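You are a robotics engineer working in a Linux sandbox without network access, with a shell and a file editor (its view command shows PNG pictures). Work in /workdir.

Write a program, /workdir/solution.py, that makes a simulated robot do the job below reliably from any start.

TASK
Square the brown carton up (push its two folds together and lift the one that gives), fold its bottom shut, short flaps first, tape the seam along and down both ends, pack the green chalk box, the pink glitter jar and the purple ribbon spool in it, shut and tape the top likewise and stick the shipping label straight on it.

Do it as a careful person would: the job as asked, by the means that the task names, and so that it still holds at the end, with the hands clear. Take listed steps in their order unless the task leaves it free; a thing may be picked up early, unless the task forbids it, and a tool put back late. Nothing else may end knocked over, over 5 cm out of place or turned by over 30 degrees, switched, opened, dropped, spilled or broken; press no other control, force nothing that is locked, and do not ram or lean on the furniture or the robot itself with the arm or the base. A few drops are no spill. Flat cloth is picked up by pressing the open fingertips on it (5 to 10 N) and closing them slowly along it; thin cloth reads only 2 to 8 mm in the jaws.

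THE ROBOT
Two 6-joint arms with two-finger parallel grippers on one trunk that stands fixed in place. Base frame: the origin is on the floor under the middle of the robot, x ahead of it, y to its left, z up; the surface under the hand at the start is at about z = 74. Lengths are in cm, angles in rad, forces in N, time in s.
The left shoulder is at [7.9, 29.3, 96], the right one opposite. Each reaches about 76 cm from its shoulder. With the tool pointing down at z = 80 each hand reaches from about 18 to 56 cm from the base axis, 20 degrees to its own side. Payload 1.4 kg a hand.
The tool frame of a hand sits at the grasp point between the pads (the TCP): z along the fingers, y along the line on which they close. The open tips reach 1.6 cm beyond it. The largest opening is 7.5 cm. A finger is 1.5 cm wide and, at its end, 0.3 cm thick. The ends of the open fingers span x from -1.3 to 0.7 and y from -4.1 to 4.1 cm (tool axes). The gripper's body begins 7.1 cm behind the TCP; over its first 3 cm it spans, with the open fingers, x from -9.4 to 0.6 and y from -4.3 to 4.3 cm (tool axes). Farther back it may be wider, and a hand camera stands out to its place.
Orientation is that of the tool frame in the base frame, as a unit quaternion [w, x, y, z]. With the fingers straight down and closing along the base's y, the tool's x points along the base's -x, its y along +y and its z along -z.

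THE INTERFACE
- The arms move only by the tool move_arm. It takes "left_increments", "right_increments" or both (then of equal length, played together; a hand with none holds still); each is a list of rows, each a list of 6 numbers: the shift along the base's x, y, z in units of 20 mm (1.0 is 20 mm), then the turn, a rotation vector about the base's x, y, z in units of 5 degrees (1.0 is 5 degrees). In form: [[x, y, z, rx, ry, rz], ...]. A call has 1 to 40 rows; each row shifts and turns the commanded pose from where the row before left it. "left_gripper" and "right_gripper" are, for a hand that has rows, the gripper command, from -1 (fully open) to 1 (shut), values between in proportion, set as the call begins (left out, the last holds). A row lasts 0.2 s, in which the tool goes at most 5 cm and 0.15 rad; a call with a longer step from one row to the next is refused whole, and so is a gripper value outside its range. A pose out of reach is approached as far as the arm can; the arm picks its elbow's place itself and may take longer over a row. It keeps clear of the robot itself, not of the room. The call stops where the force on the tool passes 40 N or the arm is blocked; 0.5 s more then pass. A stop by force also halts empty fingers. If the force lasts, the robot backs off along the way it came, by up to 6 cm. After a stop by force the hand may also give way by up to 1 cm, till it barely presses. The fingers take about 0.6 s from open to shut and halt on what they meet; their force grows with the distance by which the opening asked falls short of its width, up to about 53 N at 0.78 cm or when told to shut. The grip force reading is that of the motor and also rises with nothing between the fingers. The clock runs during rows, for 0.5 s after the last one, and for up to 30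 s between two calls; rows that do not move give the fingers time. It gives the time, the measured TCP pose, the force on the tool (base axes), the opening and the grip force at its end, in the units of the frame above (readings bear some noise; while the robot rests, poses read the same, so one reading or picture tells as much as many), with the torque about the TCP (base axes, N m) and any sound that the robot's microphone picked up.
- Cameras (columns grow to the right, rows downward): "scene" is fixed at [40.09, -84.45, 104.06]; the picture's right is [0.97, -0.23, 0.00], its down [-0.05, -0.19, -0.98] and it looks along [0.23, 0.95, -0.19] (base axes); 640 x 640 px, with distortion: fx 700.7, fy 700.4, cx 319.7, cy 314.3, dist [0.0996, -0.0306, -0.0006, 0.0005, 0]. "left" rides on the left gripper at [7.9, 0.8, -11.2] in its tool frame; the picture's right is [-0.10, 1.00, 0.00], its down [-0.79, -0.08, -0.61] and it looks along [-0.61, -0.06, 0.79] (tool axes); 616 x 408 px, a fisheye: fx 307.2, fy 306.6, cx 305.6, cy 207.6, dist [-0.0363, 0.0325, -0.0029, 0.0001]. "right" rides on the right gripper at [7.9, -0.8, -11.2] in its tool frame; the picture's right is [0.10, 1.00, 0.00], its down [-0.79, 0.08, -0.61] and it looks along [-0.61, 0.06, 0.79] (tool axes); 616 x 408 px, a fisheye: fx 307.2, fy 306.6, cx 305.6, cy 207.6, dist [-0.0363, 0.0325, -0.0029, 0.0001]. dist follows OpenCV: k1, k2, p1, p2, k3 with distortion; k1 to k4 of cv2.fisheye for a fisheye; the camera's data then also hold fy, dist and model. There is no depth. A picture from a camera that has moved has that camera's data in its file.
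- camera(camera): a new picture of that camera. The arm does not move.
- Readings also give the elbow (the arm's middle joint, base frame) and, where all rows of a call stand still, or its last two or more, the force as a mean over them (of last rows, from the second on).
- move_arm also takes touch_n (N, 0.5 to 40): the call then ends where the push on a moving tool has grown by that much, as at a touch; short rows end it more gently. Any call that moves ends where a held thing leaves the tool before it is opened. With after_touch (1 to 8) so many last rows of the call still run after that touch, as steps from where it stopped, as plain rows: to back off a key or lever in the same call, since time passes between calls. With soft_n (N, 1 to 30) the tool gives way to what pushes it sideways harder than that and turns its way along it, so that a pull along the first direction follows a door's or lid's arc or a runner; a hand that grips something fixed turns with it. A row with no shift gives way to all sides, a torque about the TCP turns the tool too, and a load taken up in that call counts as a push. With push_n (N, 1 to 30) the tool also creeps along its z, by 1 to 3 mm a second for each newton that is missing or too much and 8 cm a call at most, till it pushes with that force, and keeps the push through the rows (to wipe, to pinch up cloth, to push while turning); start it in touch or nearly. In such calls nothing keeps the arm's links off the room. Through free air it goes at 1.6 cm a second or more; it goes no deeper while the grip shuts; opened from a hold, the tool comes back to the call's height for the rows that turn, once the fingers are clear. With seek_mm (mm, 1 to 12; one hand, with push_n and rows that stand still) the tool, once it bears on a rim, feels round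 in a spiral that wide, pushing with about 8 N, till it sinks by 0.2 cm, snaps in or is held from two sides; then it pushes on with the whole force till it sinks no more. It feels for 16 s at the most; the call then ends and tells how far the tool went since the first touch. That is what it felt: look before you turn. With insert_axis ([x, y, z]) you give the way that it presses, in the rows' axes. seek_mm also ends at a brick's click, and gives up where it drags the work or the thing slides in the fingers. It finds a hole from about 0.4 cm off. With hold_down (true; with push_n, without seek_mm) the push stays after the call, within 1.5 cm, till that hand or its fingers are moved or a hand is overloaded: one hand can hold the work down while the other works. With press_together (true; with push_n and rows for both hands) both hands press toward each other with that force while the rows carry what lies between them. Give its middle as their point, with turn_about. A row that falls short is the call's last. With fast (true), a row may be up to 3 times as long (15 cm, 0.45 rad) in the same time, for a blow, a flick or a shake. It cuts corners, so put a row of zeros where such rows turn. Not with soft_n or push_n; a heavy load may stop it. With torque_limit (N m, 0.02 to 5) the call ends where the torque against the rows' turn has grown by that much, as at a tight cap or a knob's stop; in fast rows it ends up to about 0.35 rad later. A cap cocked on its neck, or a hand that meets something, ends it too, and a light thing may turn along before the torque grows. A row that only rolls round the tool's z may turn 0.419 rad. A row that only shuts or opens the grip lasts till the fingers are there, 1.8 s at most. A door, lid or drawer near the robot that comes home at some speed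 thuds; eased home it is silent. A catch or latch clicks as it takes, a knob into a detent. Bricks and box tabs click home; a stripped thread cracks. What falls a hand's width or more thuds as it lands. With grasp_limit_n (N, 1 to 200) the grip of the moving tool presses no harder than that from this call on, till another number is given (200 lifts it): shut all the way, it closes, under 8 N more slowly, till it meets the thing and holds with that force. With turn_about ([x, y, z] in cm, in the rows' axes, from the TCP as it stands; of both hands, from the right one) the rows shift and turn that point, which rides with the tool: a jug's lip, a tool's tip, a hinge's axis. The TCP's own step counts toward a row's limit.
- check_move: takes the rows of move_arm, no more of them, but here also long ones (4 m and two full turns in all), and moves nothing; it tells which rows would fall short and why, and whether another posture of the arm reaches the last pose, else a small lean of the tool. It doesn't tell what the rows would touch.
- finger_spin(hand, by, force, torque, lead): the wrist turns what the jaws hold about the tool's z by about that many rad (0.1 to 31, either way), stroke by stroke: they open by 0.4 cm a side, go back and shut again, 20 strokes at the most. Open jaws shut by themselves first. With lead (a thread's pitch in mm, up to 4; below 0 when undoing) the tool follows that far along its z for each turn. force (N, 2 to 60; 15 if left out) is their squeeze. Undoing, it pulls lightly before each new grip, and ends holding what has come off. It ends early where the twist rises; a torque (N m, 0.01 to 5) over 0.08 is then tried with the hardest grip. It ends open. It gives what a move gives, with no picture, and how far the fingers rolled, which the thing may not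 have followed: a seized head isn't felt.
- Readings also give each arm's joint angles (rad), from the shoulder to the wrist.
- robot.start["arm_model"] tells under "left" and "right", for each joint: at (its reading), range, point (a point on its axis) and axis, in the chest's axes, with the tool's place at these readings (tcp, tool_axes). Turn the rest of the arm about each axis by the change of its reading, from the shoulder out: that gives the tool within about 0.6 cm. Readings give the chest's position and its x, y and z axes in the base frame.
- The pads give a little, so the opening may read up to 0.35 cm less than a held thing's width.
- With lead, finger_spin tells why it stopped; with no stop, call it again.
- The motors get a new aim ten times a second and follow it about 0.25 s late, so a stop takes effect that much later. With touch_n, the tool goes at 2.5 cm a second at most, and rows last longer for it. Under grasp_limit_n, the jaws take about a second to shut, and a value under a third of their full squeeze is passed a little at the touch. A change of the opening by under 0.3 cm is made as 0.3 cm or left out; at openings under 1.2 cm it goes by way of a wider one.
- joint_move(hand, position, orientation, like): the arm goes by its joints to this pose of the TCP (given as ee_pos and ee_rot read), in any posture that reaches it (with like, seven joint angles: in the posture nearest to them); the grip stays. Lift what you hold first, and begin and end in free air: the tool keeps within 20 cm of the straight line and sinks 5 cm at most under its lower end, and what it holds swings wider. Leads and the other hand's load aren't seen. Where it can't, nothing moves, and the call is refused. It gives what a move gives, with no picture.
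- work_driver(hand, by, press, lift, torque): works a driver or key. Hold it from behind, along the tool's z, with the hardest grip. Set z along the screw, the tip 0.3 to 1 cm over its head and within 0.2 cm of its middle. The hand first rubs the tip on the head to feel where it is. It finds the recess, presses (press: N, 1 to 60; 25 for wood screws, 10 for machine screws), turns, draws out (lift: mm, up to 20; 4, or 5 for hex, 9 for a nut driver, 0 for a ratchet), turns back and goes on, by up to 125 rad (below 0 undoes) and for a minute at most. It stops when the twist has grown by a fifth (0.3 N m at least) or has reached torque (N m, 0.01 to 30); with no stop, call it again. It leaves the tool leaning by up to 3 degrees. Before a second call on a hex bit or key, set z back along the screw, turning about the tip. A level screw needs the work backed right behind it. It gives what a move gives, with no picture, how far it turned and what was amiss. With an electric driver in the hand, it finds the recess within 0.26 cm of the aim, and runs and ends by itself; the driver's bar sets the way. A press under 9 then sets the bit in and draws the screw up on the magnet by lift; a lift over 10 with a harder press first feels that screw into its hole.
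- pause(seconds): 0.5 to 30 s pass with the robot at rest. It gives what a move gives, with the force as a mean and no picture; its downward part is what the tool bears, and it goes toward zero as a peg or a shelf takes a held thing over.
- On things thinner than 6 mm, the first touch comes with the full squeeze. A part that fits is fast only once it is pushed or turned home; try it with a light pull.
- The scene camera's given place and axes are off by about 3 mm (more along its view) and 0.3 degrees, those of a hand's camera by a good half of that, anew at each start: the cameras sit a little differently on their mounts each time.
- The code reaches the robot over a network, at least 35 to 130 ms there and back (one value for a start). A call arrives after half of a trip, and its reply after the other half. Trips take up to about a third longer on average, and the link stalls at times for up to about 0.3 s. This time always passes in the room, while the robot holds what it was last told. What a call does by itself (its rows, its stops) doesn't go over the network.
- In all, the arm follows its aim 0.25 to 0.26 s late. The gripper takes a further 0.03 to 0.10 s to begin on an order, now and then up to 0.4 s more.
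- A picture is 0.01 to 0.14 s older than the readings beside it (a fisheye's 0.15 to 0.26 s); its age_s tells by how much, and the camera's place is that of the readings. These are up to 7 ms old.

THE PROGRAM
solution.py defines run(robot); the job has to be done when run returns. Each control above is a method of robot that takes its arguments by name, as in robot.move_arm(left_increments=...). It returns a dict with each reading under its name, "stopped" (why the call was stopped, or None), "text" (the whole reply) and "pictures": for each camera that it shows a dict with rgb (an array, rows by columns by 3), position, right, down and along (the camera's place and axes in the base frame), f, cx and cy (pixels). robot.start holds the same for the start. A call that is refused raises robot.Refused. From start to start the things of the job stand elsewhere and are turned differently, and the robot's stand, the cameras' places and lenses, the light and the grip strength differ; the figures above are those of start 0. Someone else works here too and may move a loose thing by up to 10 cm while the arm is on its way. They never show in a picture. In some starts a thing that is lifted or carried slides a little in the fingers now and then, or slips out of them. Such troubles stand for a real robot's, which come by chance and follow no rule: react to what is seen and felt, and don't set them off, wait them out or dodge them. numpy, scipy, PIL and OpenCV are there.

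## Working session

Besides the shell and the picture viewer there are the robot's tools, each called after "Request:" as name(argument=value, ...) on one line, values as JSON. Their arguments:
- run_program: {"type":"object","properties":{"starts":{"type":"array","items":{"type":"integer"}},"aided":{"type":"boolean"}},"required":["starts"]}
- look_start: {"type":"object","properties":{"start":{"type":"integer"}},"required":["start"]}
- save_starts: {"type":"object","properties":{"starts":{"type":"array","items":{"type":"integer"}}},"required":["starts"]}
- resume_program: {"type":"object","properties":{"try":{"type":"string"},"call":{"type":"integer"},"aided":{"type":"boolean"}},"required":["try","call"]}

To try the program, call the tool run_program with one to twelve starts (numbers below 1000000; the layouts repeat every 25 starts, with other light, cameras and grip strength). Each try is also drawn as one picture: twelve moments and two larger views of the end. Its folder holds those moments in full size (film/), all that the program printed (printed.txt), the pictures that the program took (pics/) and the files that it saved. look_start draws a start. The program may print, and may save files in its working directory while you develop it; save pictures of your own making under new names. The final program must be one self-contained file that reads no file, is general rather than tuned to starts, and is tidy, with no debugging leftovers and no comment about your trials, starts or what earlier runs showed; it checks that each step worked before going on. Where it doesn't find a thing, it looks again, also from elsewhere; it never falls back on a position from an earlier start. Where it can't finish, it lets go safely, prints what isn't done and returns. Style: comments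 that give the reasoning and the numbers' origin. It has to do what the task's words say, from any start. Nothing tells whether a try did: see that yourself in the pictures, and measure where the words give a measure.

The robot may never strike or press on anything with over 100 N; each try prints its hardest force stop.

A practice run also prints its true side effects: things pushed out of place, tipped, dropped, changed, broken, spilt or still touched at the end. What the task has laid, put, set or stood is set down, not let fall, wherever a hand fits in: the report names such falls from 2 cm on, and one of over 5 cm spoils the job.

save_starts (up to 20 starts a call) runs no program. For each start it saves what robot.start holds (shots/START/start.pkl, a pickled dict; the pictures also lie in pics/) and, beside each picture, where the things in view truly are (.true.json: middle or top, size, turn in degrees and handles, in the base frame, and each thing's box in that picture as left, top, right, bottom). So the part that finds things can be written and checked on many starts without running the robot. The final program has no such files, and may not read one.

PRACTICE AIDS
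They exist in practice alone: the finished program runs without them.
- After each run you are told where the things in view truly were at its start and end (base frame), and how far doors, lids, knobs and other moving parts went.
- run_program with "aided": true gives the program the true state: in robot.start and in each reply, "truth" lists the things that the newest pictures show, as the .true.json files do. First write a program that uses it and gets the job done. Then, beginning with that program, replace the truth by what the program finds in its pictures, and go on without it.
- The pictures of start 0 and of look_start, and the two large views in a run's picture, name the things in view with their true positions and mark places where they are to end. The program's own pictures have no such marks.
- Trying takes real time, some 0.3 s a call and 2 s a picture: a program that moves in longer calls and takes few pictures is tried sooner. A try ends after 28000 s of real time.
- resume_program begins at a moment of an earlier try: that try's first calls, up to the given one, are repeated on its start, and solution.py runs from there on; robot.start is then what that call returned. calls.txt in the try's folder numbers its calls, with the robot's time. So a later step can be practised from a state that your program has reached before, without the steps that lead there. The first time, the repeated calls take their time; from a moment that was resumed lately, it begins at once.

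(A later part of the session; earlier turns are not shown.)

```bash
cd /workdir; cat src/80_plan.py src/90_main.py
```

```text
# ---------------------------------------------------------------- where to work
# Each stage needs both arms in certain poses round the carton. Its place is chosen so that these
# are in easy reach and clear of the feeder and the leaflet; loose things in the way are moved.

def dots(block):
    """A block as points, for measuring its distance from other blocks."""
    pose, half = block
    points = np.array(list(product(*[np.linspace(-h, h, int(h / 2) + 2) for h in half])))
    return np.column_stack([pose(points), np.zeros(len(points))])


def on_table(rig, points):
    """How far the outermost of the points is inside the table's edges."""
    return (TABLE_HALF - np.abs(rig.things["table"].inv()(points)[:, :2])).min()


def judge(rig, tools, solids):
    """For tools (side, pose, the hand's balls) and solid blocks: how well they fit in, as for ease
    but less a little for each loose thing in the way, and the balls that they take up."""
    margin = 10 * min(rig.margin(side, pose) for side, pose, _ in tools)
    if margin < 0:
        return margin - 9, None
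    arms = np.vstack([arm_balls(side, inverse(side, pose)[0], hand)[:-4] for side, pose, hand in tools])
    swept = np.vstack([arms, *map(dots, solids)])
    room = min(from_trunk(arms), *(to_block(swept, *rig.room[name]) for name in ("feeder", "leaflet")))
    crowd = sum(to_block(swept, *rig.room[name]) < 1.5 for name in ("gun", *ITEMS) if name in rig.room)
    return min(margin, room / 2, 1.2) - 0.08 * crowd, swept


def choose(what, options):
    """options: (score, balls, place). The best place and its balls."""
    score, swept, place = max(options, key=lambda option: option[0], default=(0, None, None))
    if swept is None:
        raise Trouble(f"there is no room to {what}")
    note("  place to", what, numbers_of(place), score)  # DEV
    return place, swept


def work_needs(place, sealed):
    """What shutting the bottom and turning the carton over takes, or, once that is sealed, the top and the label."""
    hand, carton = hand_balls(4), Carton(place)
    carton.lying, carton.sealed = False, sealed
    lid, with_gun = carton.lid(), np.vstack([hand, placed(WORK_GRIP.inv(), GUN_BALLS)])
    left = [*(long_flap_tool(g, angle) for g in (1, -1) for angle in (0, 76)), BRACE, holding_tool(0, 34), holding_tool(7.5, 34)]
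    tools = [("left", lid @ pose, hand) for pose in left]
    tools += [(side, lid @ short_flap_tool(side, angle)[0], hand) for side in SIDES for angle in (0, OVERBEND)]
    tools += [("right", lid @ gun_tool(*at), with_gun) for at in ((-15, TAIL, -10), (-AT_WALL, 1, -10), (AT_WALL, TAIL, 55), (15, 3, 27))]
    if sealed:
        tools += [("left", lid @ pinched(x, LABEL_Y, 1) @ label_grip(0), hand) for x in (3, 8)] + [("right", lid @ thumb(3.5, 0), hand)]
    else:
        for carton.lying in (False, True):
            tools += [(side, pose @ pivot_grip(side, out), hand) for side in SIDES for pose in turning_way(carton, place)[::3] for out in (0, 3)]
    return tools, [(place + 9 * Z, vec(HALF[0], HALF[1] if sealed else 12, 9))]


def choose_work(rig, sealed):
    """The seam points at the left arm, at about 137 degrees: only then do gun and left hand pass each other."""
    options, best = [], vec(50, -14.5) if sealed else vec(46.5, -13)
    for dx, dy, yaw in product(np.arange(-4, 4.1, 1), np.arange(-6, 6.1, 1.5), (134, 137, 140)):
        place = flat(*best + (dx, dy), yaw)
        score, swept = judge(rig, *work_needs(place, sealed))
        overhang = max(0, 0.5 - on_table(rig, place(cuboid(-HALF, HALF))))
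        options.append((score - 0.3 * overhang - 0.03 * np.hypot(dx, dy) - 0.02 * abs(yaw - 137), swept, place))
    return choose("fold and tape", options)


def choose_packing(rig, works):
    options, hand = [], hand_balls(6)
    for x, y, yaw in product(range(36, 52, 2), range(-12, 5, 2), range(30, 80, 10)):
        place = flat(x, y, yaw)
        tools = [("left", place @ pose + h * Z, hand) for pose in PACKED.values() for h in (0, 11)]
        if min(rig.margin(*tool[:2]) for tool in tools) > 0:
            way = [work.toward(place, t) for work in works for t in (0.33, 0.67, 1)]
            tools += [("right", max((pose @ grip for grip in flap_grips(HALF[2] + CREASE)[::5]), key=lambda tool: rig.margin("right", tool)), hand)
                      for pose in way[:4]]
            score, swept = judge(rig, tools, [(pose + 8.7 * Z, vec(*HALF[:2], 8.7)) for pose in way[:5]])
            overhang = max(0, 2.5 - on_table(rig, place(cuboid(-HALF, HALF) / 2)))
            options.append((score - 0.3 * overhang - 0.01 * np.hypot(x - 42, y + 4) - 0.003 * abs(yaw - 50), swept, place))
    return choose("pack", options)


def squaring_needs(place):
    tools = [("left", place @ fold_tool("left", FOLD + out, up), hand_balls(0)) for out, up in ((0, 0), (4, 1), (8, 10))]
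    tools += [("right", place @ rising_fold(angle), hand_balls(3)) for angle in (-1, 45, 90, 125)]
    return tools, [block_at("flat carton", place), (place @ Pose((12, 0, 11)), vec(14, 12.1, 3.5))]


def choose_squaring(rig, work):
    """The raised fold must be on the robot's right; the less the carton has to be slid, the better."""
    now, options = rig.things["flat carton"], []
    for place in [now] + [flat(*n) for n in product(range(42, 56, 3), range(-31, -6, 3), (numbers_of(now)[2], *range(70, 126, 11)))]:
        tools, solids = squaring_needs(place)
        if on_table(rig, place(np.array([X, -X]) * (FOLD + 1))) > 2 and place.R[1, 0] > 0.8:
            score, swept = judge(rig, tools, solids + [block_at("flat carton", pose) for pose in sliding_way(now, place)[1:-1]])
            shift, turn = np.linalg.norm(place.p - now.p), np.linalg.norm(log(place.R @ now.R.T))
            options.append((score - 0.01 * shift - 0.1 * turn - 0.1 * (shift > 1) - 0.1 * (turn > 0.01), swept, place))
    # Of these the best from which the carton can be stood up.
    fit_for = []
    for score, swept, place in sorted(options, key=lambda option: -option[0]):
        if swept is None or score < max([option[0] for option in fit_for], default=-9):
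            break
        way = standing_way(rig, place @ Pose((6.8, 0, HALF[1])), work)
        if way:
            stand_score, more = judge(rig, [(way[0], pose, hand_balls(6)) for pose in way[1][::4]], [])
            fit_for.append((score + min(0, stand_score - 0.5), swept if more is None else np.vstack([swept, more]), place))
    return choose("square the carton", fit_for)


def gun_places(rig, swept, grips):
    """Options, as for choose, to lay the gun clear of swept where it can be taken in those grips."""
    for x, y, yaw in product(range(38, 62, 3), range(-70, -42, 3), range(0, 100, 12)):
        place = flat(x, y, yaw) @ Pose(-BLOCKS["gun"][0].p * (1, 1, 0))
        score, more = judge(rig, [("right", place @ grip + h * Z, hand_balls(6)) for grip in grips for h in (0, 5)], [block_at("gun", place)])
        if more is not None:
            support = on_table(rig, place(np.array([(0, 0, 0), (-10.5, 11.7, 0), (-21, 3.4, 0)]))) - 1
            score = min(score, to_block(swept, *block_at("gun", place)) / 2, support)
            yield score - 0.005 * np.linalg.norm(place.p - rig.things["gun"].p), more, place


def clear_item(rig, name, swept, needed):
    """Moves a thing till its place has the best grade to be had, which must be the needed one at least:
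    1 if the left hand reaches it, 2 if it is also clear of swept, 3 if it can be packed from there."""
    def grade(pose, least=0):
        clear = to_block(swept, *block_at(name, pose)) > 1.5
        if clear and handiest(rig, "left", name, pose, PACKING_LEANS)[0] > 0.6:
            return 3
        return 1 + clear if least <= 1 + clear and handiest(rig, "left", name, pose, MOVING_LEANS)[0] > 0.3 else 0

    def places(side, grip, least):
        # The table's near left corner is filled first: there may be little room.
        corner = rig.things["table"]((6 - TABLE_HALF[0], TABLE_HALF[1] - 6, 0))
        others = [block for other, block in rig.room.items() if other != name]
        for x, y in sorted(product(range(24, 62, 2), range(-24, 46, 2)), key=lambda at: np.hypot(at[0] - max(corner[0], 32), at[1] - min(corner[1], 32))):
            spot = vec(x, y, TABLE + 1.5, ITEMS[name][1] / 2)[None]
            if on_table(rig, spot[:, :3]) > 4 and (least < 2 or to_balls(swept, spot) > 2) and min(to_block(spot, *block) for block in others) > 3:
                for pose in (flat(x, y, yaw) for yaw in range(0, 360, 20)):
                    if (grip_ease(rig, side, name, pose @ grip) > 0.6 and grade(pose, least) >= least
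                            and min(to_block(dots(block_at(name, pose)), *block) for block in others) > 2):
                        yield pose

    def better(side, grip):
        return next((place for least in range(3, grade(rig.things[name]), -1) for place in places(side, grip, least)), None)

    for _ in range(4):
        side = "left" if grade(rig.things[name]) else "right"
        if not better(side, handiest(rig, side, name, rig.things[name], MOVING_LEANS)[1]):
            break
        grip = take_item(rig, side, name, MOVING_LEANS)
        place = better(side, grip) or rig.things[name]
        note("  moves", name, side, numbers_of(rig.things[name]), numbers_of(place), grade(place))  # DEV
        set_down(rig, side, place)
    if grade(rig.things[name]) < needed:
        raise Trouble(f"found no place for the {name}")


# ---------------------------------------------------------------- the job
# Each step looks at what is there and does what is still missing, so it can be taken again.

class Job:
    def __init__(self, rig):
        self.rig, self.carton, self.gun_home = rig, None, None

    def look_round(self):
        survey(self.rig)
        self.gun_home = self.rig.things["gun"]

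    def make_room(self):
        rig = self.rig
        self.works, working = zip(*(choose_work(rig, sealed) for sealed in (False, True)))
        self.packing, packing = choose_packing(rig, self.works)
        self.squaring, squaring = choose_squaring(rig, self.works[0])
        self.swept = np.vstack([*working, packing])
        everything = np.vstack([self.swept, squaring, dots(rig.room["flat carton"])])
        # The nearest things first: they may bar the way to the others.
        for name in sorted(ITEMS, key=lambda name: np.hypot(*(rig.things[name].p[:2] - (6, 30)))):
            clear_item(rig, name, everything, 2)
        # The gun is turned on the table for the working grip; at once if it is in the way anyhow.
        self.stage, _ = choose("lay the gun", gun_places(rig, self.swept, (CARRY_GRIP, WORK_GRIP)))
        if to_block(squaring, *rig.room["gun"]) < 1.5:
            both = [option for option in gun_places(rig, everything, (CARRY_GRIP, WORK_GRIP)) if option[0] > 0.6]
            aside, _ = choose("lay the gun aside", both or gun_places(rig, everything, [CARRY_GRIP]))
            self.stage = aside if both else self.stage
            move_gun(rig, aside)

    def square(self):
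        rig = self.rig
        if "flat carton" in rig.room:
            for _ in range(8):
                if alike(measure_flat(rig), self.squaring, 1.8, 6):
                    break
                drag_flat(rig, self.squaring)
            else:
                raise Trouble("the flat carton does not slide into place")
            self.carton = square_up(rig)
        see_carton(rig, self.carton)

    def stand(self):
        if self.carton.lying:
            stand_up(self.rig, self.carton, self.works[0])
            see_carton(self.rig, self.carton)

    def bring(self, place, cm, degrees):
        """Carries the open carton to place; each try may leave it a little more off."""
        for slack in (1, 1, 1.3, 1.6, 2):
            if alike(self.carton.place, place, slack * cm, slack * degrees):
                return
            carry_carton(self.rig, self.carton, place)
            see_carton(self.rig, self.carton)
        raise Trouble("the carton does not come to stand where it should")

    def fold(self):
        rig, carton = self.rig, self.carton
        if carton.flaps[2:].max() < 20:
            self.bring(self.works[carton.sealed], 1.8, 4)
        for _ in range(7):
            if carton.flaps[:2].min() < 60:
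                fold_short(rig, carton)
            elif carton.flaps[2:].min() < 25:
                crease_long(rig, carton, -1 if carton.flaps[3] < 25 else 1)
            else:
                return
            see_carton(rig, carton)
        raise Trouble("the flaps do not stay folded")

    def tape(self):
        rig, carton = self.rig, self.carton
        park(rig, "left")
        move_gun(rig, self.stage)
        take_gun(rig, WORK_GRIP)
        tape_seam(rig, carton)
        lay_gun(rig, self.stage)
        views = see_carton(rig, carton)
        if carton.flaps[2:].min() < 70:
            raise Trouble("the tape does not hold the flaps")
        carton.flaps[:], carton.taped = 90, True
        dump_views(f'tape{int(carton.sealed)}.pkl', views, carton=carton)  # DEV

    def turn_over(self):
        rig, carton = self.rig, self.carton
        for _ in range(5):
            if carton.sealed and not carton.lying:
                return
            # After its first quarter turn its middle lies 3 cm beyond the work place, to end there.
            quarter_turn(rig, carton, self.works[0] @ Pose(-3 * Y * (not carton.lying)))
            see_carton(rig, carton)
        raise Trouble("the carton does not turn over")

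    def pack(self):
        rig, carton = self.rig, self.carton
        for name in ITEMS:
            if name in rig.things:
                self.bring(self.packing, 2.5, 8)
                clear_item(rig, name, dots(rig.room["carton"]), 3)
                pack_item(rig, name, carton)
                see_carton(rig, carton)

    def label(self):
        if not self.rig.arms["left"].holds:
            take_label(self.rig)
        stick_label(self.rig, self.carton)
        views = see_carton(self.rig, self.carton)
        dump_views('labelled.pkl', views, carton=self.carton)  # DEV

    def tidy(self):
        park(self.rig, "left")
        move_gun(self.rig, self.gun_home)
        park(self.rig, "right")

    def let_go(self):
        """After trouble: frees the hands, puts back what they carry and takes them out of the way."""
        rig = self.rig
        back_off(rig)
        for side, arm in rig.arms.items():
            name = arm.holds and arm.holds[0]
            if name == "gun" and abs(rig.gap(side) - HANDLE) < 0.4:
                lay_gun(rig, rig.things[name])
            elif name in ITEMS and holding(rig, side, name):
                set_down(rig, side, rig.things[name])
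            elif name and name != "label":
                # It has slipped out, and is looked for from under the hand on.
                fallen = rig.where(side) @ arm.holds[1].inv()
                put(rig, name, flat(*numbers_of(fallen)))
                arm.holds, arm.held, arm.weight, arm.push_at = None, np.zeros((0, 4)), 0.0, TIP
        for side in SIDES:
            park(rig, side)


STEPS = [("find the things", Job.look_round), ("make room", Job.make_room), ("square the carton", Job.square),
         ("stand it up", Job.stand), ("fold its bottom", Job.fold), ("tape its bottom", Job.tape),
         ("turn it over", Job.turn_over), ("pack it", Job.pack), ("fold its top", Job.fold), ("tape its top", Job.tape),
         ("stick the label on", Job.label), ("put the gun back", Job.tidy)]


def run(robot):
    job = Job(Rig(robot))
    work(job, STEPS)


def work(job, steps):
    """Takes each step, up to four times; says what is left undone if one will not work."""
    troubles = Trouble, job.rig.robot.Refused
    for k, (what, step) in enumerate(steps):
        for attempt in range(5):
            try:
                if attempt:
                    job.let_go()
                if attempt == 4:
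                    continue
                if attempt and job.carton:
                    see_carton(job.rig, job.carton)
                step(job)
                break
            except troubles as trouble:
                print(f"Could not {what}: {trouble}")
                trouble_note(trouble)  # DEV
        else:
            print("Not done:", ", ".join(what for what, _ in steps[k:]))
            return
        step_note(job, what)  # DEV
    print("The carton is packed, taped and labelled.")
```

```bash
cd /workdir; cat src/40_box.py src/50_flaps.py src/60_tape.py
```

```text
# ---------------------------------------------------------------- moving the carton

def pinch(pitch, splay, flip):
    """Tool pose, about the lying carton's middle, that pinches the upper long flap halfway along,
    the fingers pitch degrees off the flap's plane and splay degrees off the crease."""
    lean = vec(0, -cosd(pitch), -sind(pitch))
    return Pose(vec(0, CREASE, 7.15) - 3.5 * lean, axes(X * cosd(splay) + lean * sind(splay), y=flip * np.cross(lean, X)))


def standing_way(rig, lying, place):
    """How a hand takes the lying carton by a bottom flap and stands it on its top flaps at place:
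    the side and the tool's poses, or None. No wrist can turn all of the quarter turn, so the flap
    bends a little at the start, and at the end the carton tips over its edge by itself."""
    stood = place @ Pose(R=rot(X, 90)) + OPEN_HALF * Z
    corners = np.array([(0, y, z) for y in (-OPEN_HALF, OPEN_HALF) for z in (-HALF[1], HALF[1])])

    def tilted(angle):
        return stood.turned(rot(place.R[:, 0], angle - 90), place(HALF[1] * Y))

    def fits(side, pose):
        return rig.margin(side, pose) > 0.06 and from_trunk(arm_balls(side, inverse(side, pose)[0], hand_balls(6))[:-8]) > 1.0

    options = []
    for side, *grasp in (("left", 130, 1), ("left", 135, 1), ("left", 120, 1), ("right", 55, -1), ("right", 85, -1), ("right", 105, -1)):
        low = next((p for p in range(20, 50, 3) if all(fits(side, lying @ pinch(p, *grasp) + (back * lying.R[:, 1] - 1.8 * Z)) for back in (0, 7))), 0)
        high = next((p for p in range(90, 60, -2) if fits(side, tilted(p) @ pinch(0, *grasp) + 4 * Z)
                     and fits(side, stood @ pinch(p - 90, *grasp) + 4 * Z)), 0)
        if low and high:
            options.append((2 * high - low, low, high, side, grasp))
    for _, low, high, side, grasp in sorted(options, reverse=True):
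        first, level, lift = lying @ pinch(low, *grasp), (0.6 - 3.5 * sind(low)) * Z, []
        for t in np.linspace(0, 1, 21)[1:]:
            pose = lying.toward(tilted(high), t)
            pose += (TABLE + 4.0 * min(1, 2 * t) - pose(corners)[:, 2].min()) * Z
            lift.append(pose @ pinch(low * max(0, 1 - 1.5 * t) ** 1.5, *grasp))
        if all(rig.margin(side, pose) > 0.02 for pose in lift):
            note("  stand", low, high, side, grasp)  # DEV
            return side, [first + (7 * lying.R[:, 1] + level), first + level, first + Z, *lift,
                          tilted(high) @ pinch(0, *grasp), stood @ pinch(high - 90, *grasp)]
    return None


def stand_up(rig, carton, place):
    way = standing_way(rig, carton.middle(), place)
    if not way:
        raise Trouble("no hand can stand the carton up")
    side, (before, around, shut, *lift, on_edge, stood) = way
    park(rig, OTHER[side])
    travel(rig, side, before, gap=6.0)
    confirm(rig, carton)
    rig.go(side, around, speed=1.2)
    rig.go(side, shut, speed=0.6, gap=0, rest=1)
    st(rig, 'shut', side)  # DEV
    carton.expect(place=place, lying=False)
    rig.play({side: lift})
    rig.go(side, on_edge, stood, speed=0.7)
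    rig.grip(side, 4)
    rig.shift(side, -2 * stood.R[:, 2], speed=1)
    rise(rig, side, 5, speed=1.2)


def flap_grips(height):
    """Pinches, in the standing carton's frame, of the near long flap whose crease is at that height."""
    return [Pose((x, 7.15, height + FLAP - 2.3), aslant(bearing, lean)) for lean in (0, 10, -10, 20, -20) for x in (0, -4, 4) for bearing in (0, 180)]


def carry_carton(rig, carton, goal):
    """Pinches the near long flap of the open carton and takes the carton toward goal, as far as the
    wrist can turn, with its far edge just trailing on the table."""
    park(rig, "left")
    for part in (1, 0.6, 0.35):
        way = [carton.place.toward(goal, t) for t in np.linspace(0, part, 16)]
        score, grip = max(((min(0.8, ease(rig, "right", [pose @ grip for pose in way[::5]], 5, ["carton"])), grip)
                           for grip in flap_grips(carton.lid().p[2] - TABLE)), key=lambda option: option[0])
        if score > 0.3:
            break
    else:
        raise Trouble("the right hand cannot reach the carton's flap")
    travel(rig, "right", eased(rig, "right", way[0] @ grip + 6 * Z), gap=5.0)
    confirm(rig, carton)
    rig.go("right", way[0] @ grip, speed=1.2)
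    rig.grip("right", 0)
    carton.expect(place=way[-1])
    rig.play({"right": [pose @ grip + 0.8 * Z for pose in way] + [way[-1] @ grip]})
    rig.grip("right", 4.0)
    rise(rig, "right", 6)


def pivot_grip(side, out=0.0):
    """Tool pose, about a point of an end wall, that touches it with one corner of one fingertip;
    the finger's edges stand off by some 20 degrees, or a crease would catch on them."""
    splay, pitch, roll, tip = {"left": (29, 120, 148, (-1.3, -2.3, 1.6)), "right": (72, 30, 30, (0.7, -2.3, 1.6))}[side]
    inward = -SIDES[side] * X
    fingers = inward * cosd(splay) - (Y * cosd(pitch) + Z * sind(pitch)) * sind(splay)
    return tip_at(-(HALF[0] + out) * inward, axes(fingers, x=inward) @ rot(Z, roll), vec(*tip))


def turning_way(carton, goal):
    """Where the line between the two pivots is as the carton is taken, lifted and set down at goal.
    The pivots lie to the robot's side of its middle, so that its weight turns it."""
    hold, foot = (vec(3.4, 0), -HALF[[2, 1]]) if carton.lying else (vec(4.5, -0.5), -vec(HALF[1], OPEN_HALF))
    first = carton.middle() @ Pose((0, *hold))
    high = TABLE + np.hypot(*(hold - foot)) + 1.2
    last = goal @ Pose((0, -hold[1], hold[0] - foot[0] - 0.3))
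    return first, first + (high - first.p[2]) * Z, last + (high - last.p[2]) * Z, last


def quarter_turn(rig, carton, goal):
    """Lifts the carton between two fingertips set on its end walls: it swings a quarter turn,
    top away from the robot, and is set down so. Two fingers a side would bind and slip."""
    first, high, over, last = turning_way(carton, goal)

    def carry(pose, speed, squeeze=6.0, rest=0):
        ends = {side: pose @ pivot_grip(side, -0.3) for side in SIDES}
        count = int(np.linalg.norm(ends["left"].p - rig.aim("left").p) / speed) + 3
        rig.play({side: [rig.aim(side).toward(ends[side], (k + 1) / count) for k in range(count)] for side in SIDES},
                 pushes={side: squeeze * (0.08 * Z - g * pose.R[:, 0]) for side, g in SIDES.items()}, rest=rest)
        showpivots(rig, pose)  # DEV

    for side in SIDES:
        travel(rig, side, first @ pivot_grip(side, 3), gap=4.0)
    confirm(rig, carton)
    carry(first, 0.5, 0)
    carry(first, 0.5)
    carton.expect(place=goal, lying=not carton.lying, flaps=np.zeros(4), taped=False, sealed=True)
    carry(high, 0.4, rest=4)
    carry(over, 0.8)
    carry(last, 0.4)
    carry(last, 0.5, 0)
    rig.play({side: rig.line(side, last @ pivot_grip(side, 3), speed=0.7) for side in SIDES})


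# ---------------------------------------------------------------- flaps
# Tool poses are in the carton's lid frame.

OVERBEND = 138  # a crease that is held there for some seconds springs back to about level


def short_flap_tool(side, angle):
    """The tool on a short flap at that angle, 5.4 cm from its crease, and the way it pushes. The
    fingers straddle the flap and one pad pushes: on anything slipperier the tube slides askew."""
    inward = -SIDES[side] * X
    along, normal = inward * sind(angle) + Z * cosd(angle), inward * cosd(angle) - Z * sind(angle)
    point = -10.17 * inward - 0.4 * Z + 5.4 * along - 0.2 * normal
    if side == "right":
        return tip_at(point, aslant(95, np.interp(angle, (90, 150), (25, 22))), vec(0.2, -1.75, 1.6)), normal
    # The left hand has to lean toward its shoulder, so it rolls to keep its flank off the wall.
    R = aslant(0, np.interp(angle, (0, 45, 105, 150), (40, 36, 34, 25))) @ rot(Z, np.interp(angle, (45, 120), (90, 20)))
    return tip_at(point, R, vec(0.2, -1.5, 1.6)), normal


def fold_short(rig, carton):
    """Both hands fold both short flaps at once, so that their pushes on the light carton cancel."""
    lid = carton.lid()

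    def at(side, angle, out=0.0, up=0.0):
        return lid @ (short_flap_tool(side, angle)[0] + vec(SIDES[side] * out, 0, up))

    for side, gap in (("left", 3.0), ("right", 3.5)):
        travel(rig, side, at(side, 0, 1.2, 4), gap=gap)
    confirm(rig, carton)
    rig.play({side: rig.line(side, at(side, 0, 1.2), at(side, 0), speed=0.8) for side in SIDES})
    now, forces = 0, dict.fromkeys(SIDES, 3.0)
    for goal in (9, 25, 40, 55, 75, 105, OVERBEND):
        normals = {side: lid.R @ short_flap_tool(side, goal)[1] for side in SIDES}
        for _ in range(3):
            angles = np.linspace(now, goal, max(3, int((goal - now) / 5)) + 1)[1:]
            rig.play({side: [at(side, angle) for angle in angles] for side in SIDES},
                     pushes={side: forces[side] * normals[side] for side in SIDES})
            # A hand that lags pushes harder: the arm yields 1 cm to 1.2 N across the fingers.
            now, behind = goal, {side: -rig.lag(side) @ normals[side] for side in SIDES}
            for side in SIDES:
                forces[side] = np.clip(forces[side] + np.clip(1.2 * behind[side], -1.5, 2), 1, 8.5)
            showbox(rig, f'{goal} behind {f1(behind.values())} F {f1(forces.values())}')  # DEV
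            if max(behind.values()) < 1.1:
                break
        if max(behind.values()) > 1.6:
            break  # a flap has caught; the next look shows what is left to do
    else:
        carton.flaps[:2] = 90
        rig.robot.pause(seconds=8)
    back = np.linspace(now - 8, 85 if now == OVERBEND else -8, 7)
    rig.play({side: [at(side, angle) for angle in back] for side in SIDES}, pushes=dict.fromkeys(SIDES, NO_PUSH))
    rig.play({side: rig.line(side, rig.aim(side) + (3 * Z - 5 * rig.aim(side).R[:, 2])) for side in SIDES})


def long_flap_tool(g, angle, back=0.0):
    """The left hand pinching the left upper corner of a long flap (g = 1: the near one)."""
    along = -g * Y * sind(angle) + Z * cosd(angle)
    fingers = -X * cosd(17) - along * sind(17)
    return Pose(vec(9.0, 7.15 * g, 0) + 5.4 * along - back * fingers, axes(fingers, x=-along))


def crease_long(rig, carton, g):
    """Rolls a long flap in; it springs back to 40 degrees. A pinch turns it by torque alone,
    where a push from the side would slide the light carton away."""
    k = 2 if g > 0 else 3
    lid, first = carton.lid() @ Pose((7.3 * g * sind(carton.shear), 0, 0)), np.clip(carton.flaps[k], -10, 20)

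    def through(*angles):
        return {"left": [lid @ long_flap_tool(g, angle) for angle in np.linspace(*angles)]}

    park(rig, "right")
    travel(rig, "left", lid @ long_flap_tool(g, first, 5), gap=5.0)
    confirm(rig, carton)
    rig.go("left", lid @ long_flap_tool(g, first), speed=1.0)
    rig.grip("left", 0)
    st(rig, 'shut', 'left')  # DEV
    rig.play(through(first, first, 2), pushes={"left": -3.8 * Z})
    rig.play(through(first, 76, 20), rest=12)
    showbox(rig)  # DEV
    carton.flaps[k] = 40
    rig.play(through(72, 46, 7), pushes={"left": NO_PUSH})
    rig.grip("left", 3.0)
    rig.go("left", lid @ long_flap_tool(g, 46, 5), speed=1.2)


EDGE = vec(0.5, 0, 1.6)  # the fingertips' straight edge, which touches when the hand leans its way

HOLD = 11.5  # N; the creases yield to about 10, and at 14 the robot takes the arm for blocked


def holding_tool(z, lean):
    return tip_at(vec(6.5, 0, z), aslant(0, lean + max(0, z - 2)), EDGE)


def hold_shut(rig, carton):
    """Presses both creased long flaps down with the left hand's fingers, one on each."""
    lid = carton.lid()
    # The steeper the hand, the less its soft wrist bends.
    lean = next((lean for lean in range(28, 36, 2) if all(rig.margin("left", lid @ holding_tool(z, lean)) > 0.1 for z in (2, 7.5))), 36)
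    travel(rig, "left", lid @ holding_tool(7.5, lean), gap=7.5)
    confirm(rig, carton)
    rig.go("left", lid @ holding_tool(3.5, lean), speed=0.7)
    rig.go("left", lid @ holding_tool(2, lean), speed=0.4, gap=4.0, push=-4 * Z)
    # The fingers now stay as they are: closing, they would drag one flap over the other.
    rig.go("left", lid @ holding_tool(0.2, lean), speed=0.25, push=-HOLD * Z, rest=3)
    st(rig, f'down {lean}', 'left'); showbox(rig)  # DEV
    if (rig.where("left")(EDGE) - lid.p)[2] > 1.6:
        raise Trouble("the long flaps do not go down")


# ---------------------------------------------------------------- the tape gun
# Frame: origin on the table under the pressure roller as the gun lies on its side plate,
# x from the handle to the head, y toward the blade and the roll.

ROLLER, MIDPLANE, HANDLE = 1.2, 2.9, 2.2  # the roller's radius, the middle plane's height, the handle's width
GUN_WEIGHT, GUN_MIDDLE = 3.5, vec(-12, 5, MIDPLANE)
GUN_BALLS = np.array([(0, 0, z, 1.4) for z in (-1.6, 0, 1.6)] + [(-3, 1.5, z, 1.8) for z in (-1.2, 1.2)]
                     + [(-10.5 + 2.8 * cosd(t), 6.2 + 2.8 * sind(t), 0, 2.9) for t in range(0, 360, 45)]
                     + [(x, 3.35, 0, 1.9) for x in np.arange(-28.5, -14, 2.5)]) + (0, 0, MIDPLANE, 0)


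def on_handle(x, camera_to_head):
    return Pose((x, 3.35, MIDPLANE - 0.4), axes(vec(sind(10), 0, -cosd(10)), y=-Y if camera_to_head else Y))


# Only the second grip lets the wrist lead the gun along the seam, and only the first reaches it at home.
CARRY_GRIP, WORK_GRIP = on_handle(-23, False), on_handle(-19, True)


def burden(rig, grip):
    """Tells the right arm that it bears the gun in this grip, or (None) nothing."""
    arm = rig.arms["right"]
    arm.weight, arm.held, arm.push_at = 0.0, np.zeros((0, 4)), TIP
    arm.holds = grip and ("gun", grip)
    if grip:
        arm.weight, arm.weight_at = GUN_WEIGHT, grip.inv()(GUN_MIDDLE)
        arm.held, arm.push_at = placed(grip.inv(), GUN_BALLS), grip.inv()(MIDPLANE * Z)


def take_gun(rig, grip):
    find(rig, "gun", "right")
    gun, _ = close_in(rig, "right", "gun", lambda gun: grip, 6.0, hover=7)
    rig.go("right", gun @ grip + 3 * Z)
    rig.settle("right")
    rig.go("right", gun @ grip, speed=0.7)
    rig.grip("right", 0, grasp_limit_n=200)
    st(rig, 'gun', 'right')  # DEV
    if abs(rig.gap("right") - HANDLE) > 0.4:
        raise Trouble("missed the gun's handle")
    burden(rig, grip)
    del rig.room["gun"]
    rig.shift("right", 5 * Z, speed=1.0)
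    showgun(rig, grip)  # DEV


def lay_gun(rig, place):
    grip = rig.arms["right"].holds[1]
    travel(rig, "right", place @ grip + 4 * Z, speed=2.2)
    rig.settle("right")
    showgun(rig, grip)  # DEV
    rig.go("right", place @ grip, speed=0.6)
    burden(rig, None)
    rig.grip("right", 6.0)
    put(rig, "gun", place)
    rise(rig, "right", 7)


def move_gun(rig, place):
    for _ in range(3):
        if alike(rig.things["gun"], place, 2.5, 8):
            return
        take_gun(rig, CARRY_GRIP)
        lay_gun(rig, place)
        find(rig, "gun", "right")
    raise Trouble("the gun does not come to lie where it should")


def gun_tool(x, z, lean):
    """The tool, in the carton's top frame, with the roller at (x, z) and the handle leaning lean
    degrees the way it goes."""
    along, toward_blade = vec(-sind(lean), 0, -cosd(lean)), vec(-cosd(lean), 0, sind(lean))
    return Pose((x, 0, z), np.column_stack([along, toward_blade, np.cross(along, toward_blade)])) @ Pose(-MIDPLANE * Z) @ WORK_GRIP


AT_WALL = HALF[0] + ROLLER
TAIL = -4.1  # where the strip ends on each end wall: short of the other seam's strip
BRACE = tip_at(vec(6, -5.6, 0), aslant(-60, 68), EDGE)  # beside the gun's way, on the far flap


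def tape_seam(rig, carton):
    """Rolls one strip up the right end, along the seam and down the left end, where the blade cuts
    it. The left hand holds the flaps down, then the carton against the roller's push."""
    top, arm = carton.top(), rig.arms["right"]

    def roll(x, z, lean, ahead, down, rest=0):
        held = vec(0, 0, rig.arms["left"].push[2]) - 0.6 * ahead * top.R[:, 0]
        rig.play({"right": rig.line("right", top @ gun_tool(x, z, lean), speed=0.5, spin=0.05), "left": [rig.aim("left")]},
                 pushes={"right": top.R @ vec(ahead, 0, -down), "left": held}, rest=rest)
        at = top.inv()(rig.where("right")(arm.push_at))
        note(f'#{rig.robot.n}', f1((x, z, lean, ahead, down)), 'at', f1(at), 'box', f1((top.inv() @ true_box(rig)).p[:2]), rig.reply.get('heard', ''), flapstr(rig.robot.truth)[10:24])  # DEV
        return at

    def lay(x, z, lean, ahead, down, rest=0):
        """The tape sticks only under some 3 N, and then it is heard to rip off the roll."""
        rig.sounds = ""
        for harder in (1, 1.2, 1.4):
            if np.linalg.norm(roll(x, z, lean, harder * ahead, harder * down, rest) - (x, 0, z)) > 2:
                raise Trouble("the roller is off its way")
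            if "snap" in rig.sounds:
                raise Trouble("the tape has torn")
            if "rip" in rig.sounds:
                return
            rest = 2
        raise Trouble("the tape does not stick")

    travel(rig, "right", top @ gun_tool(-15, TAIL, -10), speed=2.2)
    hold_shut(rig, carton)
    roll(-AT_WALL - 0.9, TAIL, -10, 0, 0)
    rig.settle("right", point=arm.push_at)
    showgun(rig, WORK_GRIP)  # DEV
    roll(-AT_WALL, TAIL, -10, 0, 0)
    lay(-AT_WALL, TAIL, -10, 5, 0, rest=2)
    lay(-AT_WALL, -0.9, -10, 5, 0)
    # Over the edge the roller springs forward, 1.2 cm for each newton; it goes on from where it has got to.
    for z in np.arange(-0.5, 2.5, 0.4):
        x = roll(-AT_WALL + max(0, z), z, -10, 2.8, 0)[0]
        if x > -9.0:  # the long flaps begin 0.7 cm short of the wall
            break
    arm.aim, arm.push = top @ gun_tool(x, ROLLER - 0.2, -10), -5 * Z
    lay(-4, ROLLER - 0.3, -10, 0.3, 5.5)
    carton.flaps[:] = 90
    rig.play({"left": [rig.aim("left")] * 2}, pushes={"left": NO_PUSH})
    rig.go("left", rig.aim("left") + (3 * Z + 2 * top.R[:, 0]), speed=1)
    rig.go("left", top @ BRACE + 3 * Z, top @ BRACE + 1.5 * Z, gap=0)
    rig.go("left", top @ BRACE, speed=0.5)
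    rig.play({"left": [top @ BRACE] * 3}, pushes={"left": -9.5 * Z})
    lay(2, ROLLER - 0.3, 20, 0.3, 5.5)
    lay(9.3, ROLLER - 0.3, 55, 0.3, 5.5)
    for x in np.arange(9.8, 14, 0.5):
        if roll(x, ROLLER - 0.3, 55, 0.3, 4.5)[2] < -0.3:
            break
    roll(AT_WALL, -1.8, 55, -3, 0.5)
    roll(AT_WALL, -1.9, 55, -5, 0)
    lay(AT_WALL, TAIL, 55, -5, 0)
    # Raising the handle by some 20 degrees brings the blade onto the tape.
    roll(AT_WALL, TAIL, 27, -3.5, 0)
    roll(AT_WALL, TAIL, 27, 0, 0)
    roll(AT_WALL + 3, TAIL, 27, 0, 0)
    rig.go("right", top @ gun_tool(AT_WALL + 4, 3, 27), speed=1)
    rig.play({"left": [rig.aim("left")] * 2}, pushes={"left": NO_PUSH})
    rig.shift("left", 5 * Z)
    rig.room["carton"] = carton.block()
```

```bash
cd /workdir; cat src/70_pack.py src/75_label.py src/dev.py
```

```text
# ---------------------------------------------------------------- the things to pack
# Frame of each: origin under its middle, x along its length.

PACKING_LEANS, MOVING_LEANS = (-10, -20), (-20, -30, -10, 5, 20, 35, 48)


def packed(x, y, z, bearing, sideways, endways):
    return Pose((x, y, z), exp(np.radians([sideways, endways, 0])) @ rot(Z, bearing) @ DOWN)


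# Where the tool lets each go, in the carton's frame. The hand with its camera is longer than the
# carton, so it leans away from the camera, which then clears the flaps.
# They stand in a row with the tall jar in the middle, where the short flaps do not reach down.
PACKED = {"chalk box": packed(-7.2, 0, 5.3, 0, -4, 11), "glitter jar": packed(2.0, -1.0, 5.7, 180, -7, -11),
          "ribbon spool": packed(7.2, 0.8, 5.7, 185, 4, -6)}


def item_grip(name, bearing, lean):
    """Tool pose, in a thing's frame, whose fingertips reach 1.5 cm down its sides. The chalk box
    is taken near one end, so that the rest of it lies under the palm."""
    along = 2.0 * cosd(bearing) * (name == "chalk box")
    return Pose((along, 0, ITEMS[name][2] - 1.5), aslant(bearing, lean)) @ Pose((0.3, 0, -1.6 + abs(lean) / 90))


def grip_ease(rig, side, name, tool):
    if rig.margin(side, tool) < 0.02:
        return -1.0
    return min(1.5, ease(rig, side, [tool, eased(rig, side, tool + 6 * Z)], ignore=(name, "table", "other arm")))


def handiest(rig, side, name, pose, leans):
    """The ease of the best grip on a thing at pose, and that grip; of equals, the earlier lean."""
    best = (-9, None)
    for lean in leans:
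        grips = [item_grip(name, bearing, lean) for bearing in range(0, 360, 180 if name == "chalk box" else 15)]
        option = max(((grip_ease(rig, side, name, pose @ grip), grip) for grip in grips), key=lambda option: option[0])
        if option[0] > best[0] + 0.1:
            best = option
        if best[0] > 1.0:
            break
    return best


def holding(rig, side, name):
    return -0.7 < rig.gap(side) - ITEMS[name][1] < 0.4


def take_item(rig, side, name, leans):
    def choose(pose):
        score, grip = handiest(rig, side, name, pose, leans)
        if score < 0:
            raise Trouble(f"the {name} is out of reach")
        return grip

    park(rig, OTHER[side])
    item, grip = close_in(rig, side, name, choose, 7.5)
    rig.go(side, item @ grip + 2.5 * Z)
    rig.settle(side)
    rig.go(side, item @ grip, speed=0.6)
    rig.grip(side, 0, grasp_limit_n=20)  # thirty times their weight, and short of denting them
    st(rig, name, side); showitem(rig, name, side)  # DEV
    if not holding(rig, side, name):
        raise Trouble(f"missed the {name}")
    del rig.room[name]
    arm = rig.arms[side]
    arm.holds = name, grip
    arm.held = placed(grip.inv(), np.array([(x * (ITEMS[name][0] - 4.6), 0, 1.5, 3.0) for x in (-0.5, 0.5)]))
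    rise(rig, side, 6)
    return grip


def let_go(rig, side, height):
    arm = rig.arms[side]
    name = arm.holds[0]
    if not holding(rig, side, name):
        raise Trouble(f"lost the {name}")
    rig.grip(side, ITEMS[name][1] + 0.9, grasp_limit_n=200)
    arm.holds, arm.held = None, np.zeros((0, 4))
    rise(rig, side, height, speed=1.2)


def set_down(rig, side, place):
    name, grip = rig.arms[side].holds
    travel(rig, side, eased(rig, side, place @ grip + 5 * Z))
    rig.go(side, place @ grip + 2 * Z)
    rig.settle(side)
    rig.go(side, place @ grip + -0.2 * Z, speed=0.5)
    let_go(rig, side, 6)
    put(rig, name, place)


def packing_way(rig, name, place):
    """Straight down, but a centimetre farther from the end wall till the thing is inside."""
    inward = -np.sign(PACKED[name].p[0]) * (name != "glitter jar") * X
    return [eased(rig, "left", place @ (PACKED[name] + (h * Z + (h > 3) * inward))) for h in (18, 14, 11, 8, 5, 2.5, 0)]


def pack_item(rig, name, carton):
    take_item(rig, "left", name, PACKING_LEANS)
    way = packing_way(rig, name, carton.place)
    travel(rig, "left", way[0])
    confirm(rig, carton)
    rig.go("left", way[1])
    rig.settle("left")
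    rig.go("left", *way[2:], speed=0.8)
    st(rig, 'in', 'left'); showbox(rig); showitem(rig, name)  # DEV
    let_go(rig, "left", 16)
    showitem(rig, name)  # DEV
    del rig.things[name]


# ---------------------------------------------------------------- the label

LABEL_Y = 3.4  # beside the seam, as on the leaflet


def label_grip(slant):
    """The left hand, in the frame of the point where it pinches the label flat, slant degrees off the label's length."""
    return tip_at(np.zeros(3), rot(Y, 15) @ rot(Z, slant) @ axes(X, y=Z))


def pinched(x, y, z):
    """That point over the carton, the label hanging toward the right end."""
    return Pose((x, y, z), rot(Z, 180))


def thumb(x, z):
    return tip_at(vec(x, LABEL_Y, z), aslant(150, 30), EDGE)


def take_label(rig):
    """Pinches the end that stands out over the feeder's peeling edge, and draws the label off."""
    def way(slant):
        tool = feeder @ Pose((-3.2, 0, 7.5)) @ label_grip(slant)
        return [tool + -5 * tool.R[:, 2], tool] + [tool + feeder.R @ by for by in (vec(-4, 0, 1.5), vec(-9, 0, 5.5))]

    park(rig, "right")
    feeder = find(rig, "feeder", "left")
    slant = max((0, 15, -15, 30, -30, 45, -45), key=lambda slant: min(0.8, ease(rig, "left", way(slant), 2.5, ["feeder"])))
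    before, around, *off = way(slant)
    travel(rig, "left", before, gap=2.5)
    rig.settle("left")
    rig.go("left", around, speed=0.8, rest=2)
    rig.grip("left", 0)
    st(rig, f'label {slant}', 'left'); showlabel(rig, rig.things["feeder"])  # DEV
    arm = rig.arms["left"]
    arm.holds = "label", label_grip(slant)
    arm.held = placed(label_grip(slant).inv(), np.array([(2.5, 0, -1, 3.5), (5.5, 0, -3, 3.5)]))
    rig.go("left", *off, speed=0.5)


def stick_label(rig, carton):
    """Lays the label's hanging end on the carton, pins it with the right hand, lets go of the other
    end and dabs it down: wiping would drag the carton along."""
    top, grip = carton.top(), rig.arms["left"].holds[1]

    def at(x, z):
        return top @ pinched(x, LABEL_Y - 0.3, z) @ grip

    def dab(x, stay=False):
        travel(rig, "right", top @ thumb(x, 3), gap=3.0)
        rig.go("right", top @ thumb(x, 0), speed=0.6)
        rig.play({"right": [top @ thumb(x, 0)] * 3}, pushes={"right": -6 * Z}, rest=2)
        if not stay:
            lift()

    def lift():
        rig.play({"right": [rig.aim("right")] * 2}, pushes={"right": NO_PUSH})
        rig.shift("right", 3 * Z, speed=0.7)

    travel(rig, "left", at(2.8, 7))
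    rig.settle("left")
    dump_views('label.pkl', list(islice(outlooks(rig, "right", top(vec(-1, LABEL_Y, 4)), (26, 33), (20, 40), ["carton"]), 1)) + [rig.look('scene'), rig.look('left')], top=top, tool=rig.where('left'), truth=rig.robot.ever); showlabel(rig, top)  # DEV
    confirm(rig, carton)
    rig.go("left", at(2.8, 3.5), at(3.1, 1.2), speed=0.45, rest=2)
    showlabel(rig, top)  # DEV
    rig.arms["left"].holds, rig.arms["left"].held = None, np.zeros((0, 4))
    dab(-3.5, stay=True)
    rig.grip("left", 1.5)
    rig.go("left", at(8, 2), speed=0.5)
    rig.go("left", at(11, 8))
    lift()
    park(rig, "left")
    for x in (0, 3.5):
        dab(x)
    showlabel(rig, top)  # DEV


# ======================= development hooks (not in the final program)
import pickle, base64, time, traceback
np.set_printoptions(precision=1, suppress=True, linewidth=200)
_log = open('log.txt', 'w')
def note(*a): print(*[round(float(x), 2) if isinstance(x, (float, np.floating)) else x for x in a], file=_log, flush=True)
f1 = lambda v: ' '.join('%.1f' % x for x in v)
f0 = lambda v: '(' + ' '.join('%d' % round(x) for x in v) + ')'
class Counted:
    def __init__(s, robot, n=0): s.r = robot; s.n = n; s.start = robot.start; s.Refused = robot.Refused; s.truth = {}; s.ever = {}; s.see(robot.start)
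    def see(s, r):
        if r.get('truth'):
            s.truth = {t['name'].replace('brown carton ', ''): t for t in r['truth']}; s.ever.update(s.truth)
    def __getattr__(s, k):
        f = getattr(s.r, k)
        def g(**kw):
            r = f(**kw); s.n += 1; s.see(r); return r
        return g
_send = Rig.send
def _send2(self, told, gaps=None, **o):
    try: _send(self, told, gaps, **o)
    except Halted as e: note('  STOP', self.robot.n, str(e)[:140]); raise
    finally:
        for s in told:
            e = (inverse(s, self.arms[s].told)[0] - self.arms[s].read)[:4]
            if np.abs(e).max() > 0.125: note('  ERR', self.robot.n, s, np.round(e, 3).tolist(), [f.name for f in traceback.extract_stack() if f.name not in ('play','_play2','_send2','send','go')][-1])
        snd = [str(v) for k, v in self.reply.items() if 'sound' in k or 'hear' in k]
        if snd and set(snd[0].split(', ')) - {'rip', 'snap'}: note('  SOUND', self.robot.n, snd)
Rig.send = _send2
_play = Rig.play
def _play2(self, paths, *a, **o):
    for s, P in paths.items():
        q, m = min((self.arms[s].joints(p) for p in P), key=lambda x: x[1])
        if m < 0.01: note('  !! margin', self.robot.n, s, m, q)
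    return _play(self, paths, *a, **o)
Rig.play = _play2
def st(rig, tag='', *sides):
    for s in sides or SIDES:
        w = rig.where(s)
        note(f'#{rig.robot.n} {tag} {s[0]} tip', f1(w(TIP)), 'lag', f1(rig.lag(s)), f0(np.degrees(log(w.R @ rig.aim(s).R.T))), 'F', f0(rig.reply[s + '_wrist_force']), 'g', rig.gap(s))
def flapstr(T):
    g = lambda n: '%d' % round(T[n]['now']) if n in T else '-'
    wall = next((T[n]['now'] if n != 'back wall' else 180 - T[n]['now'] for n in ('left wall', 'right wall', 'back wall') if n in T), None)
    return f'wall {wall} B ' + ','.join(g(f'{n} bottom flap') for n in ('left', 'right', 'front', 'back')) + ' T ' + ','.join(g(f'{n} top flap') for n in ('left', 'right', 'front', 'back'))
def angles_(rig): note('     ', flapstr(rig.robot.truth))
def checkpoint(name, job):
    rig = job.rig; robot, reply = rig.robot, rig.reply; rig.robot = None; rig.reply = {k: v for k, v in reply.items() if k != 'pictures'}
    pickle.dump((robot.n, _plain((job, OFFSET.copy(), robot.ever))), open(f'ckpt_{name}.pkl', 'wb')); rig.robot, rig.reply = robot, reply
    note('CKPT', name, robot.n, reply['clock'])
def _plain(o):
    if type(o).__module__ not in ('builtins', 'numpy') and hasattr(o, '__dict__'): return ('__obj__', type(o).__name__, _plain(o.__dict__))
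    if isinstance(o, dict): return {k: _plain(v) for k, v in o.items()}
    if isinstance(o, (list, tuple)): return type(o)(_plain(v) for v in o)
    return o
def _rich(o):
    if isinstance(o, tuple) and len(o) == 3 and isinstance(o[0], str) and o[0] == '__obj__':
        x = object.__new__(globals()[o[1]]); x.__dict__.update(_rich(o[2])); return x
    if isinstance(o, dict): return {k: _rich(v) for k, v in o.items()}
    if isinstance(o, (list, tuple)): return type(o)(_rich(v) for v in o)
    return o
def restore(robot):
    n, o = pickle.loads(base64.b64decode(CKPT)); job, OFFSET[:], ever = _rich(o)
    job.rig.sounds = ''; job.rig.robot = Counted(robot, n); job.rig.robot.ever = {**ever, **job.rig.robot.ever}
    return job
def true_flat(T):
    if 'back wall' not in T: return None
    t = T['back wall']; u = unit(vec(*t['centre'][:2], 0) - vec(*t['pivot'][:2], 0))
    return flat(*(vec(*t['pivot']) + 17 * u)[:2], heading(u))
def showflat(rig, tag=''):
    t = true_flat(rig.robot.ever)
    if t: note(f'  #{rig.robot.n} flat', numbers_of(rig.things['flat carton']), 'err', numbers_of((t + OFFSET).inv() @ rig.things['flat carton']), tag)
def dump_views(path, views, **more):
    pickle.dump(([{**{k: _plain(x) for k, x in v.__dict__.items() if k not in ('arm','tints','light','chroma')}, 'side': v.arm and v.arm.side} for v in views], _plain(more)), open(path, 'wb'))
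def load_views(path, arms=None):
    L, more = pickle.load(open(path, 'rb')); out = []
    for d in L:
        v = object.__new__(View); v.__dict__.update(_rich(d)); v.arm = v.side and (arms[v.side] if arms else Arm(v.side)); v.tints = {}; g = v.grey; v.balance(g); out.append(v)
    return out, _rich(more)
PIV={'front bottom flap':(0,-7.15,-5.1),'back bottom flap':(0,7.15,-5.1),'front top flap':(0,-7.15,5.1),'back top flap':(0,7.15,5.1),
     'right bottom flap':(-10.17,0,-4.7),'left bottom flap':(10.17,0,-4.7),'right top flap':(-10.17,0,4.7),'left top flap':(10.17,0,4.7)}
OFFSET=vec(0,0,0)
def true_box(rig):
    T=rig.robot.truth; k=[n for n in PIV if n in T]; A=[PIV[n] for n in k]; B=[T[n]['pivot'] for n in k]
    for n,p in (('brown carton',(0,-7.15,0)),('back wall',(0,7.15,0)),('right wall',(-10.17,0,0)),('left wall',(10.17,0,0))):
        if n in T: A.append(p); B.append(T[n]['centre'])
    A,B=np.array(A,float),np.array(B,float)
    if len(A)<3 or np.linalg.svd(A-A.mean(0))[1][1]<1: return Pose()
    wall = next((T[n]['now'] if n != 'back wall' else 180 - T[n]['now'] for n in ('left wall', 'right wall', 'back wall') if n in T), 90)
    A=np.column_stack([A[:,0]+A[:,1]*cosd(wall)*-1,A[:,1]*sind(wall),A[:,2]])
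    R=Rotation.align_vectors(B-B.mean(0),A-A.mean(0))[0].as_matrix()
    return Pose(B.mean(0)-R@A.mean(0)+OFFSET,R)
def showbox(rig,tag=''):
    if not rig.robot.truth: return
    b=true_box(rig); note(f'  #{rig.robot.n} {tag} box',f1(b.p),'yaw %.0f'%heading(b.R[:,0]),'z',f0(b.R[:,2]*10),flapstr(rig.robot.truth))
def showpivots(rig,pose):
    if not rig.robot.truth: return
    b=true_box(rig); T={'left':vec(-1.3,-2.3,1.6),'right':vec(0.7,-2.3,1.6)}
    note(f'  #{rig.robot.n} z %.1f'%pose.p[2],'box',f1(pose.inv()(b.p)),'yaw %.0f'%wrap(heading(b.R[:,0])-heading(pose.R[:,0]),180),'tilt %.0f'%heading((pose.R.T@b.R[:,2])[[2,1]]),
         *[f'{s[0]} in box {f1(b.inv()(rig.where(s)(T[s])))} lag {f1(pose.R.T@rig.lag(s,T[s]))}' for s in SIDES])
def compare(rig,carton,quality,views):
    b=true_box(rig); m=carton.middle()
    note(f'  #{rig.robot.n} SEE',f1(numbers_of(carton.place)),'LS'[not carton.lying],'sh %.0f'%carton.shear,f0(carton.flaps),'q %.2f'%quality,
         *(('| err',f1(m.inv()(b.p)),'%.0f'%wrap(heading(b.R[:,0])-heading(m.R[:,0]),180),flapstr(rig.robot.truth)) if rig.robot.truth else ()))
    dump_views(f'see_{rig.robot.n}.pkl',views,carton=carton,truth=rig.robot.truth)
NAMES={'chalk box':'green chalk box','glitter jar':'pink glitter jar','ribbon spool':'purple ribbon spool'}
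def showitem(rig,name,side='left'):
    t=rig.robot.truth.get(NAMES[name])
    if t: note('   ',name,'in box',f1(true_box(rig).inv()(vec(*t['centre'])+OFFSET)+5.2*Z),'tilt',t.get('tilt'),'in hand',f1(rig.where(side).inv()(vec(*t['centre'])+OFFSET)))
def showgun(rig,grip):
    t=rig.robot.truth.get('blue tape gun')
    if t: g=rig.where('right')@grip.inv(); note('    gun centre off',f1(g.inv()(vec(*t['centre'])+OFFSET)-(-14.15,5.05,2.9)),'yaw',t['yaw'],'tilt',t['tilt'])
def showlabel(rig,L):
    t=rig.robot.truth.get('shipping label')
    if t: note(f'  #{rig.robot.n}','label',f1(L.inv()(vec(*t['centre'])+OFFSET)),'yaw',wrap(t['yaw']+90-heading(L.R[:,0]),180),t['tilt'],t['foot_top_z'])
def trouble_note(e):
    note('TROUBLE', str(e)[:150], [f'{f.name}:{f.line[:40]}' for f in traceback.extract_tb(e.__traceback__)[2:] if f.name not in ('play','_play2','_send2','send','go')])
def step_note(job, what):
    k = [w for w, _ in STEPS].index(what)
    if k == 0 and true_flat(job.rig.robot.ever):
        OFFSET[:] = job.rig.things['flat carton'].p - true_flat(job.rig.robot.ever).p; note('offset', OFFSET)
    checkpoint(str(k + 1), job); note('=====', k + 1, STEPS[k + 1][0] if k < 11 else 'END')
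def steps(job, first, last): work(job, STEPS[first:last])
def run(robot):
    try: experiment(robot)
    except Exception as e: note('CRASH', repr(e)[:150]); trouble_note(e)
```

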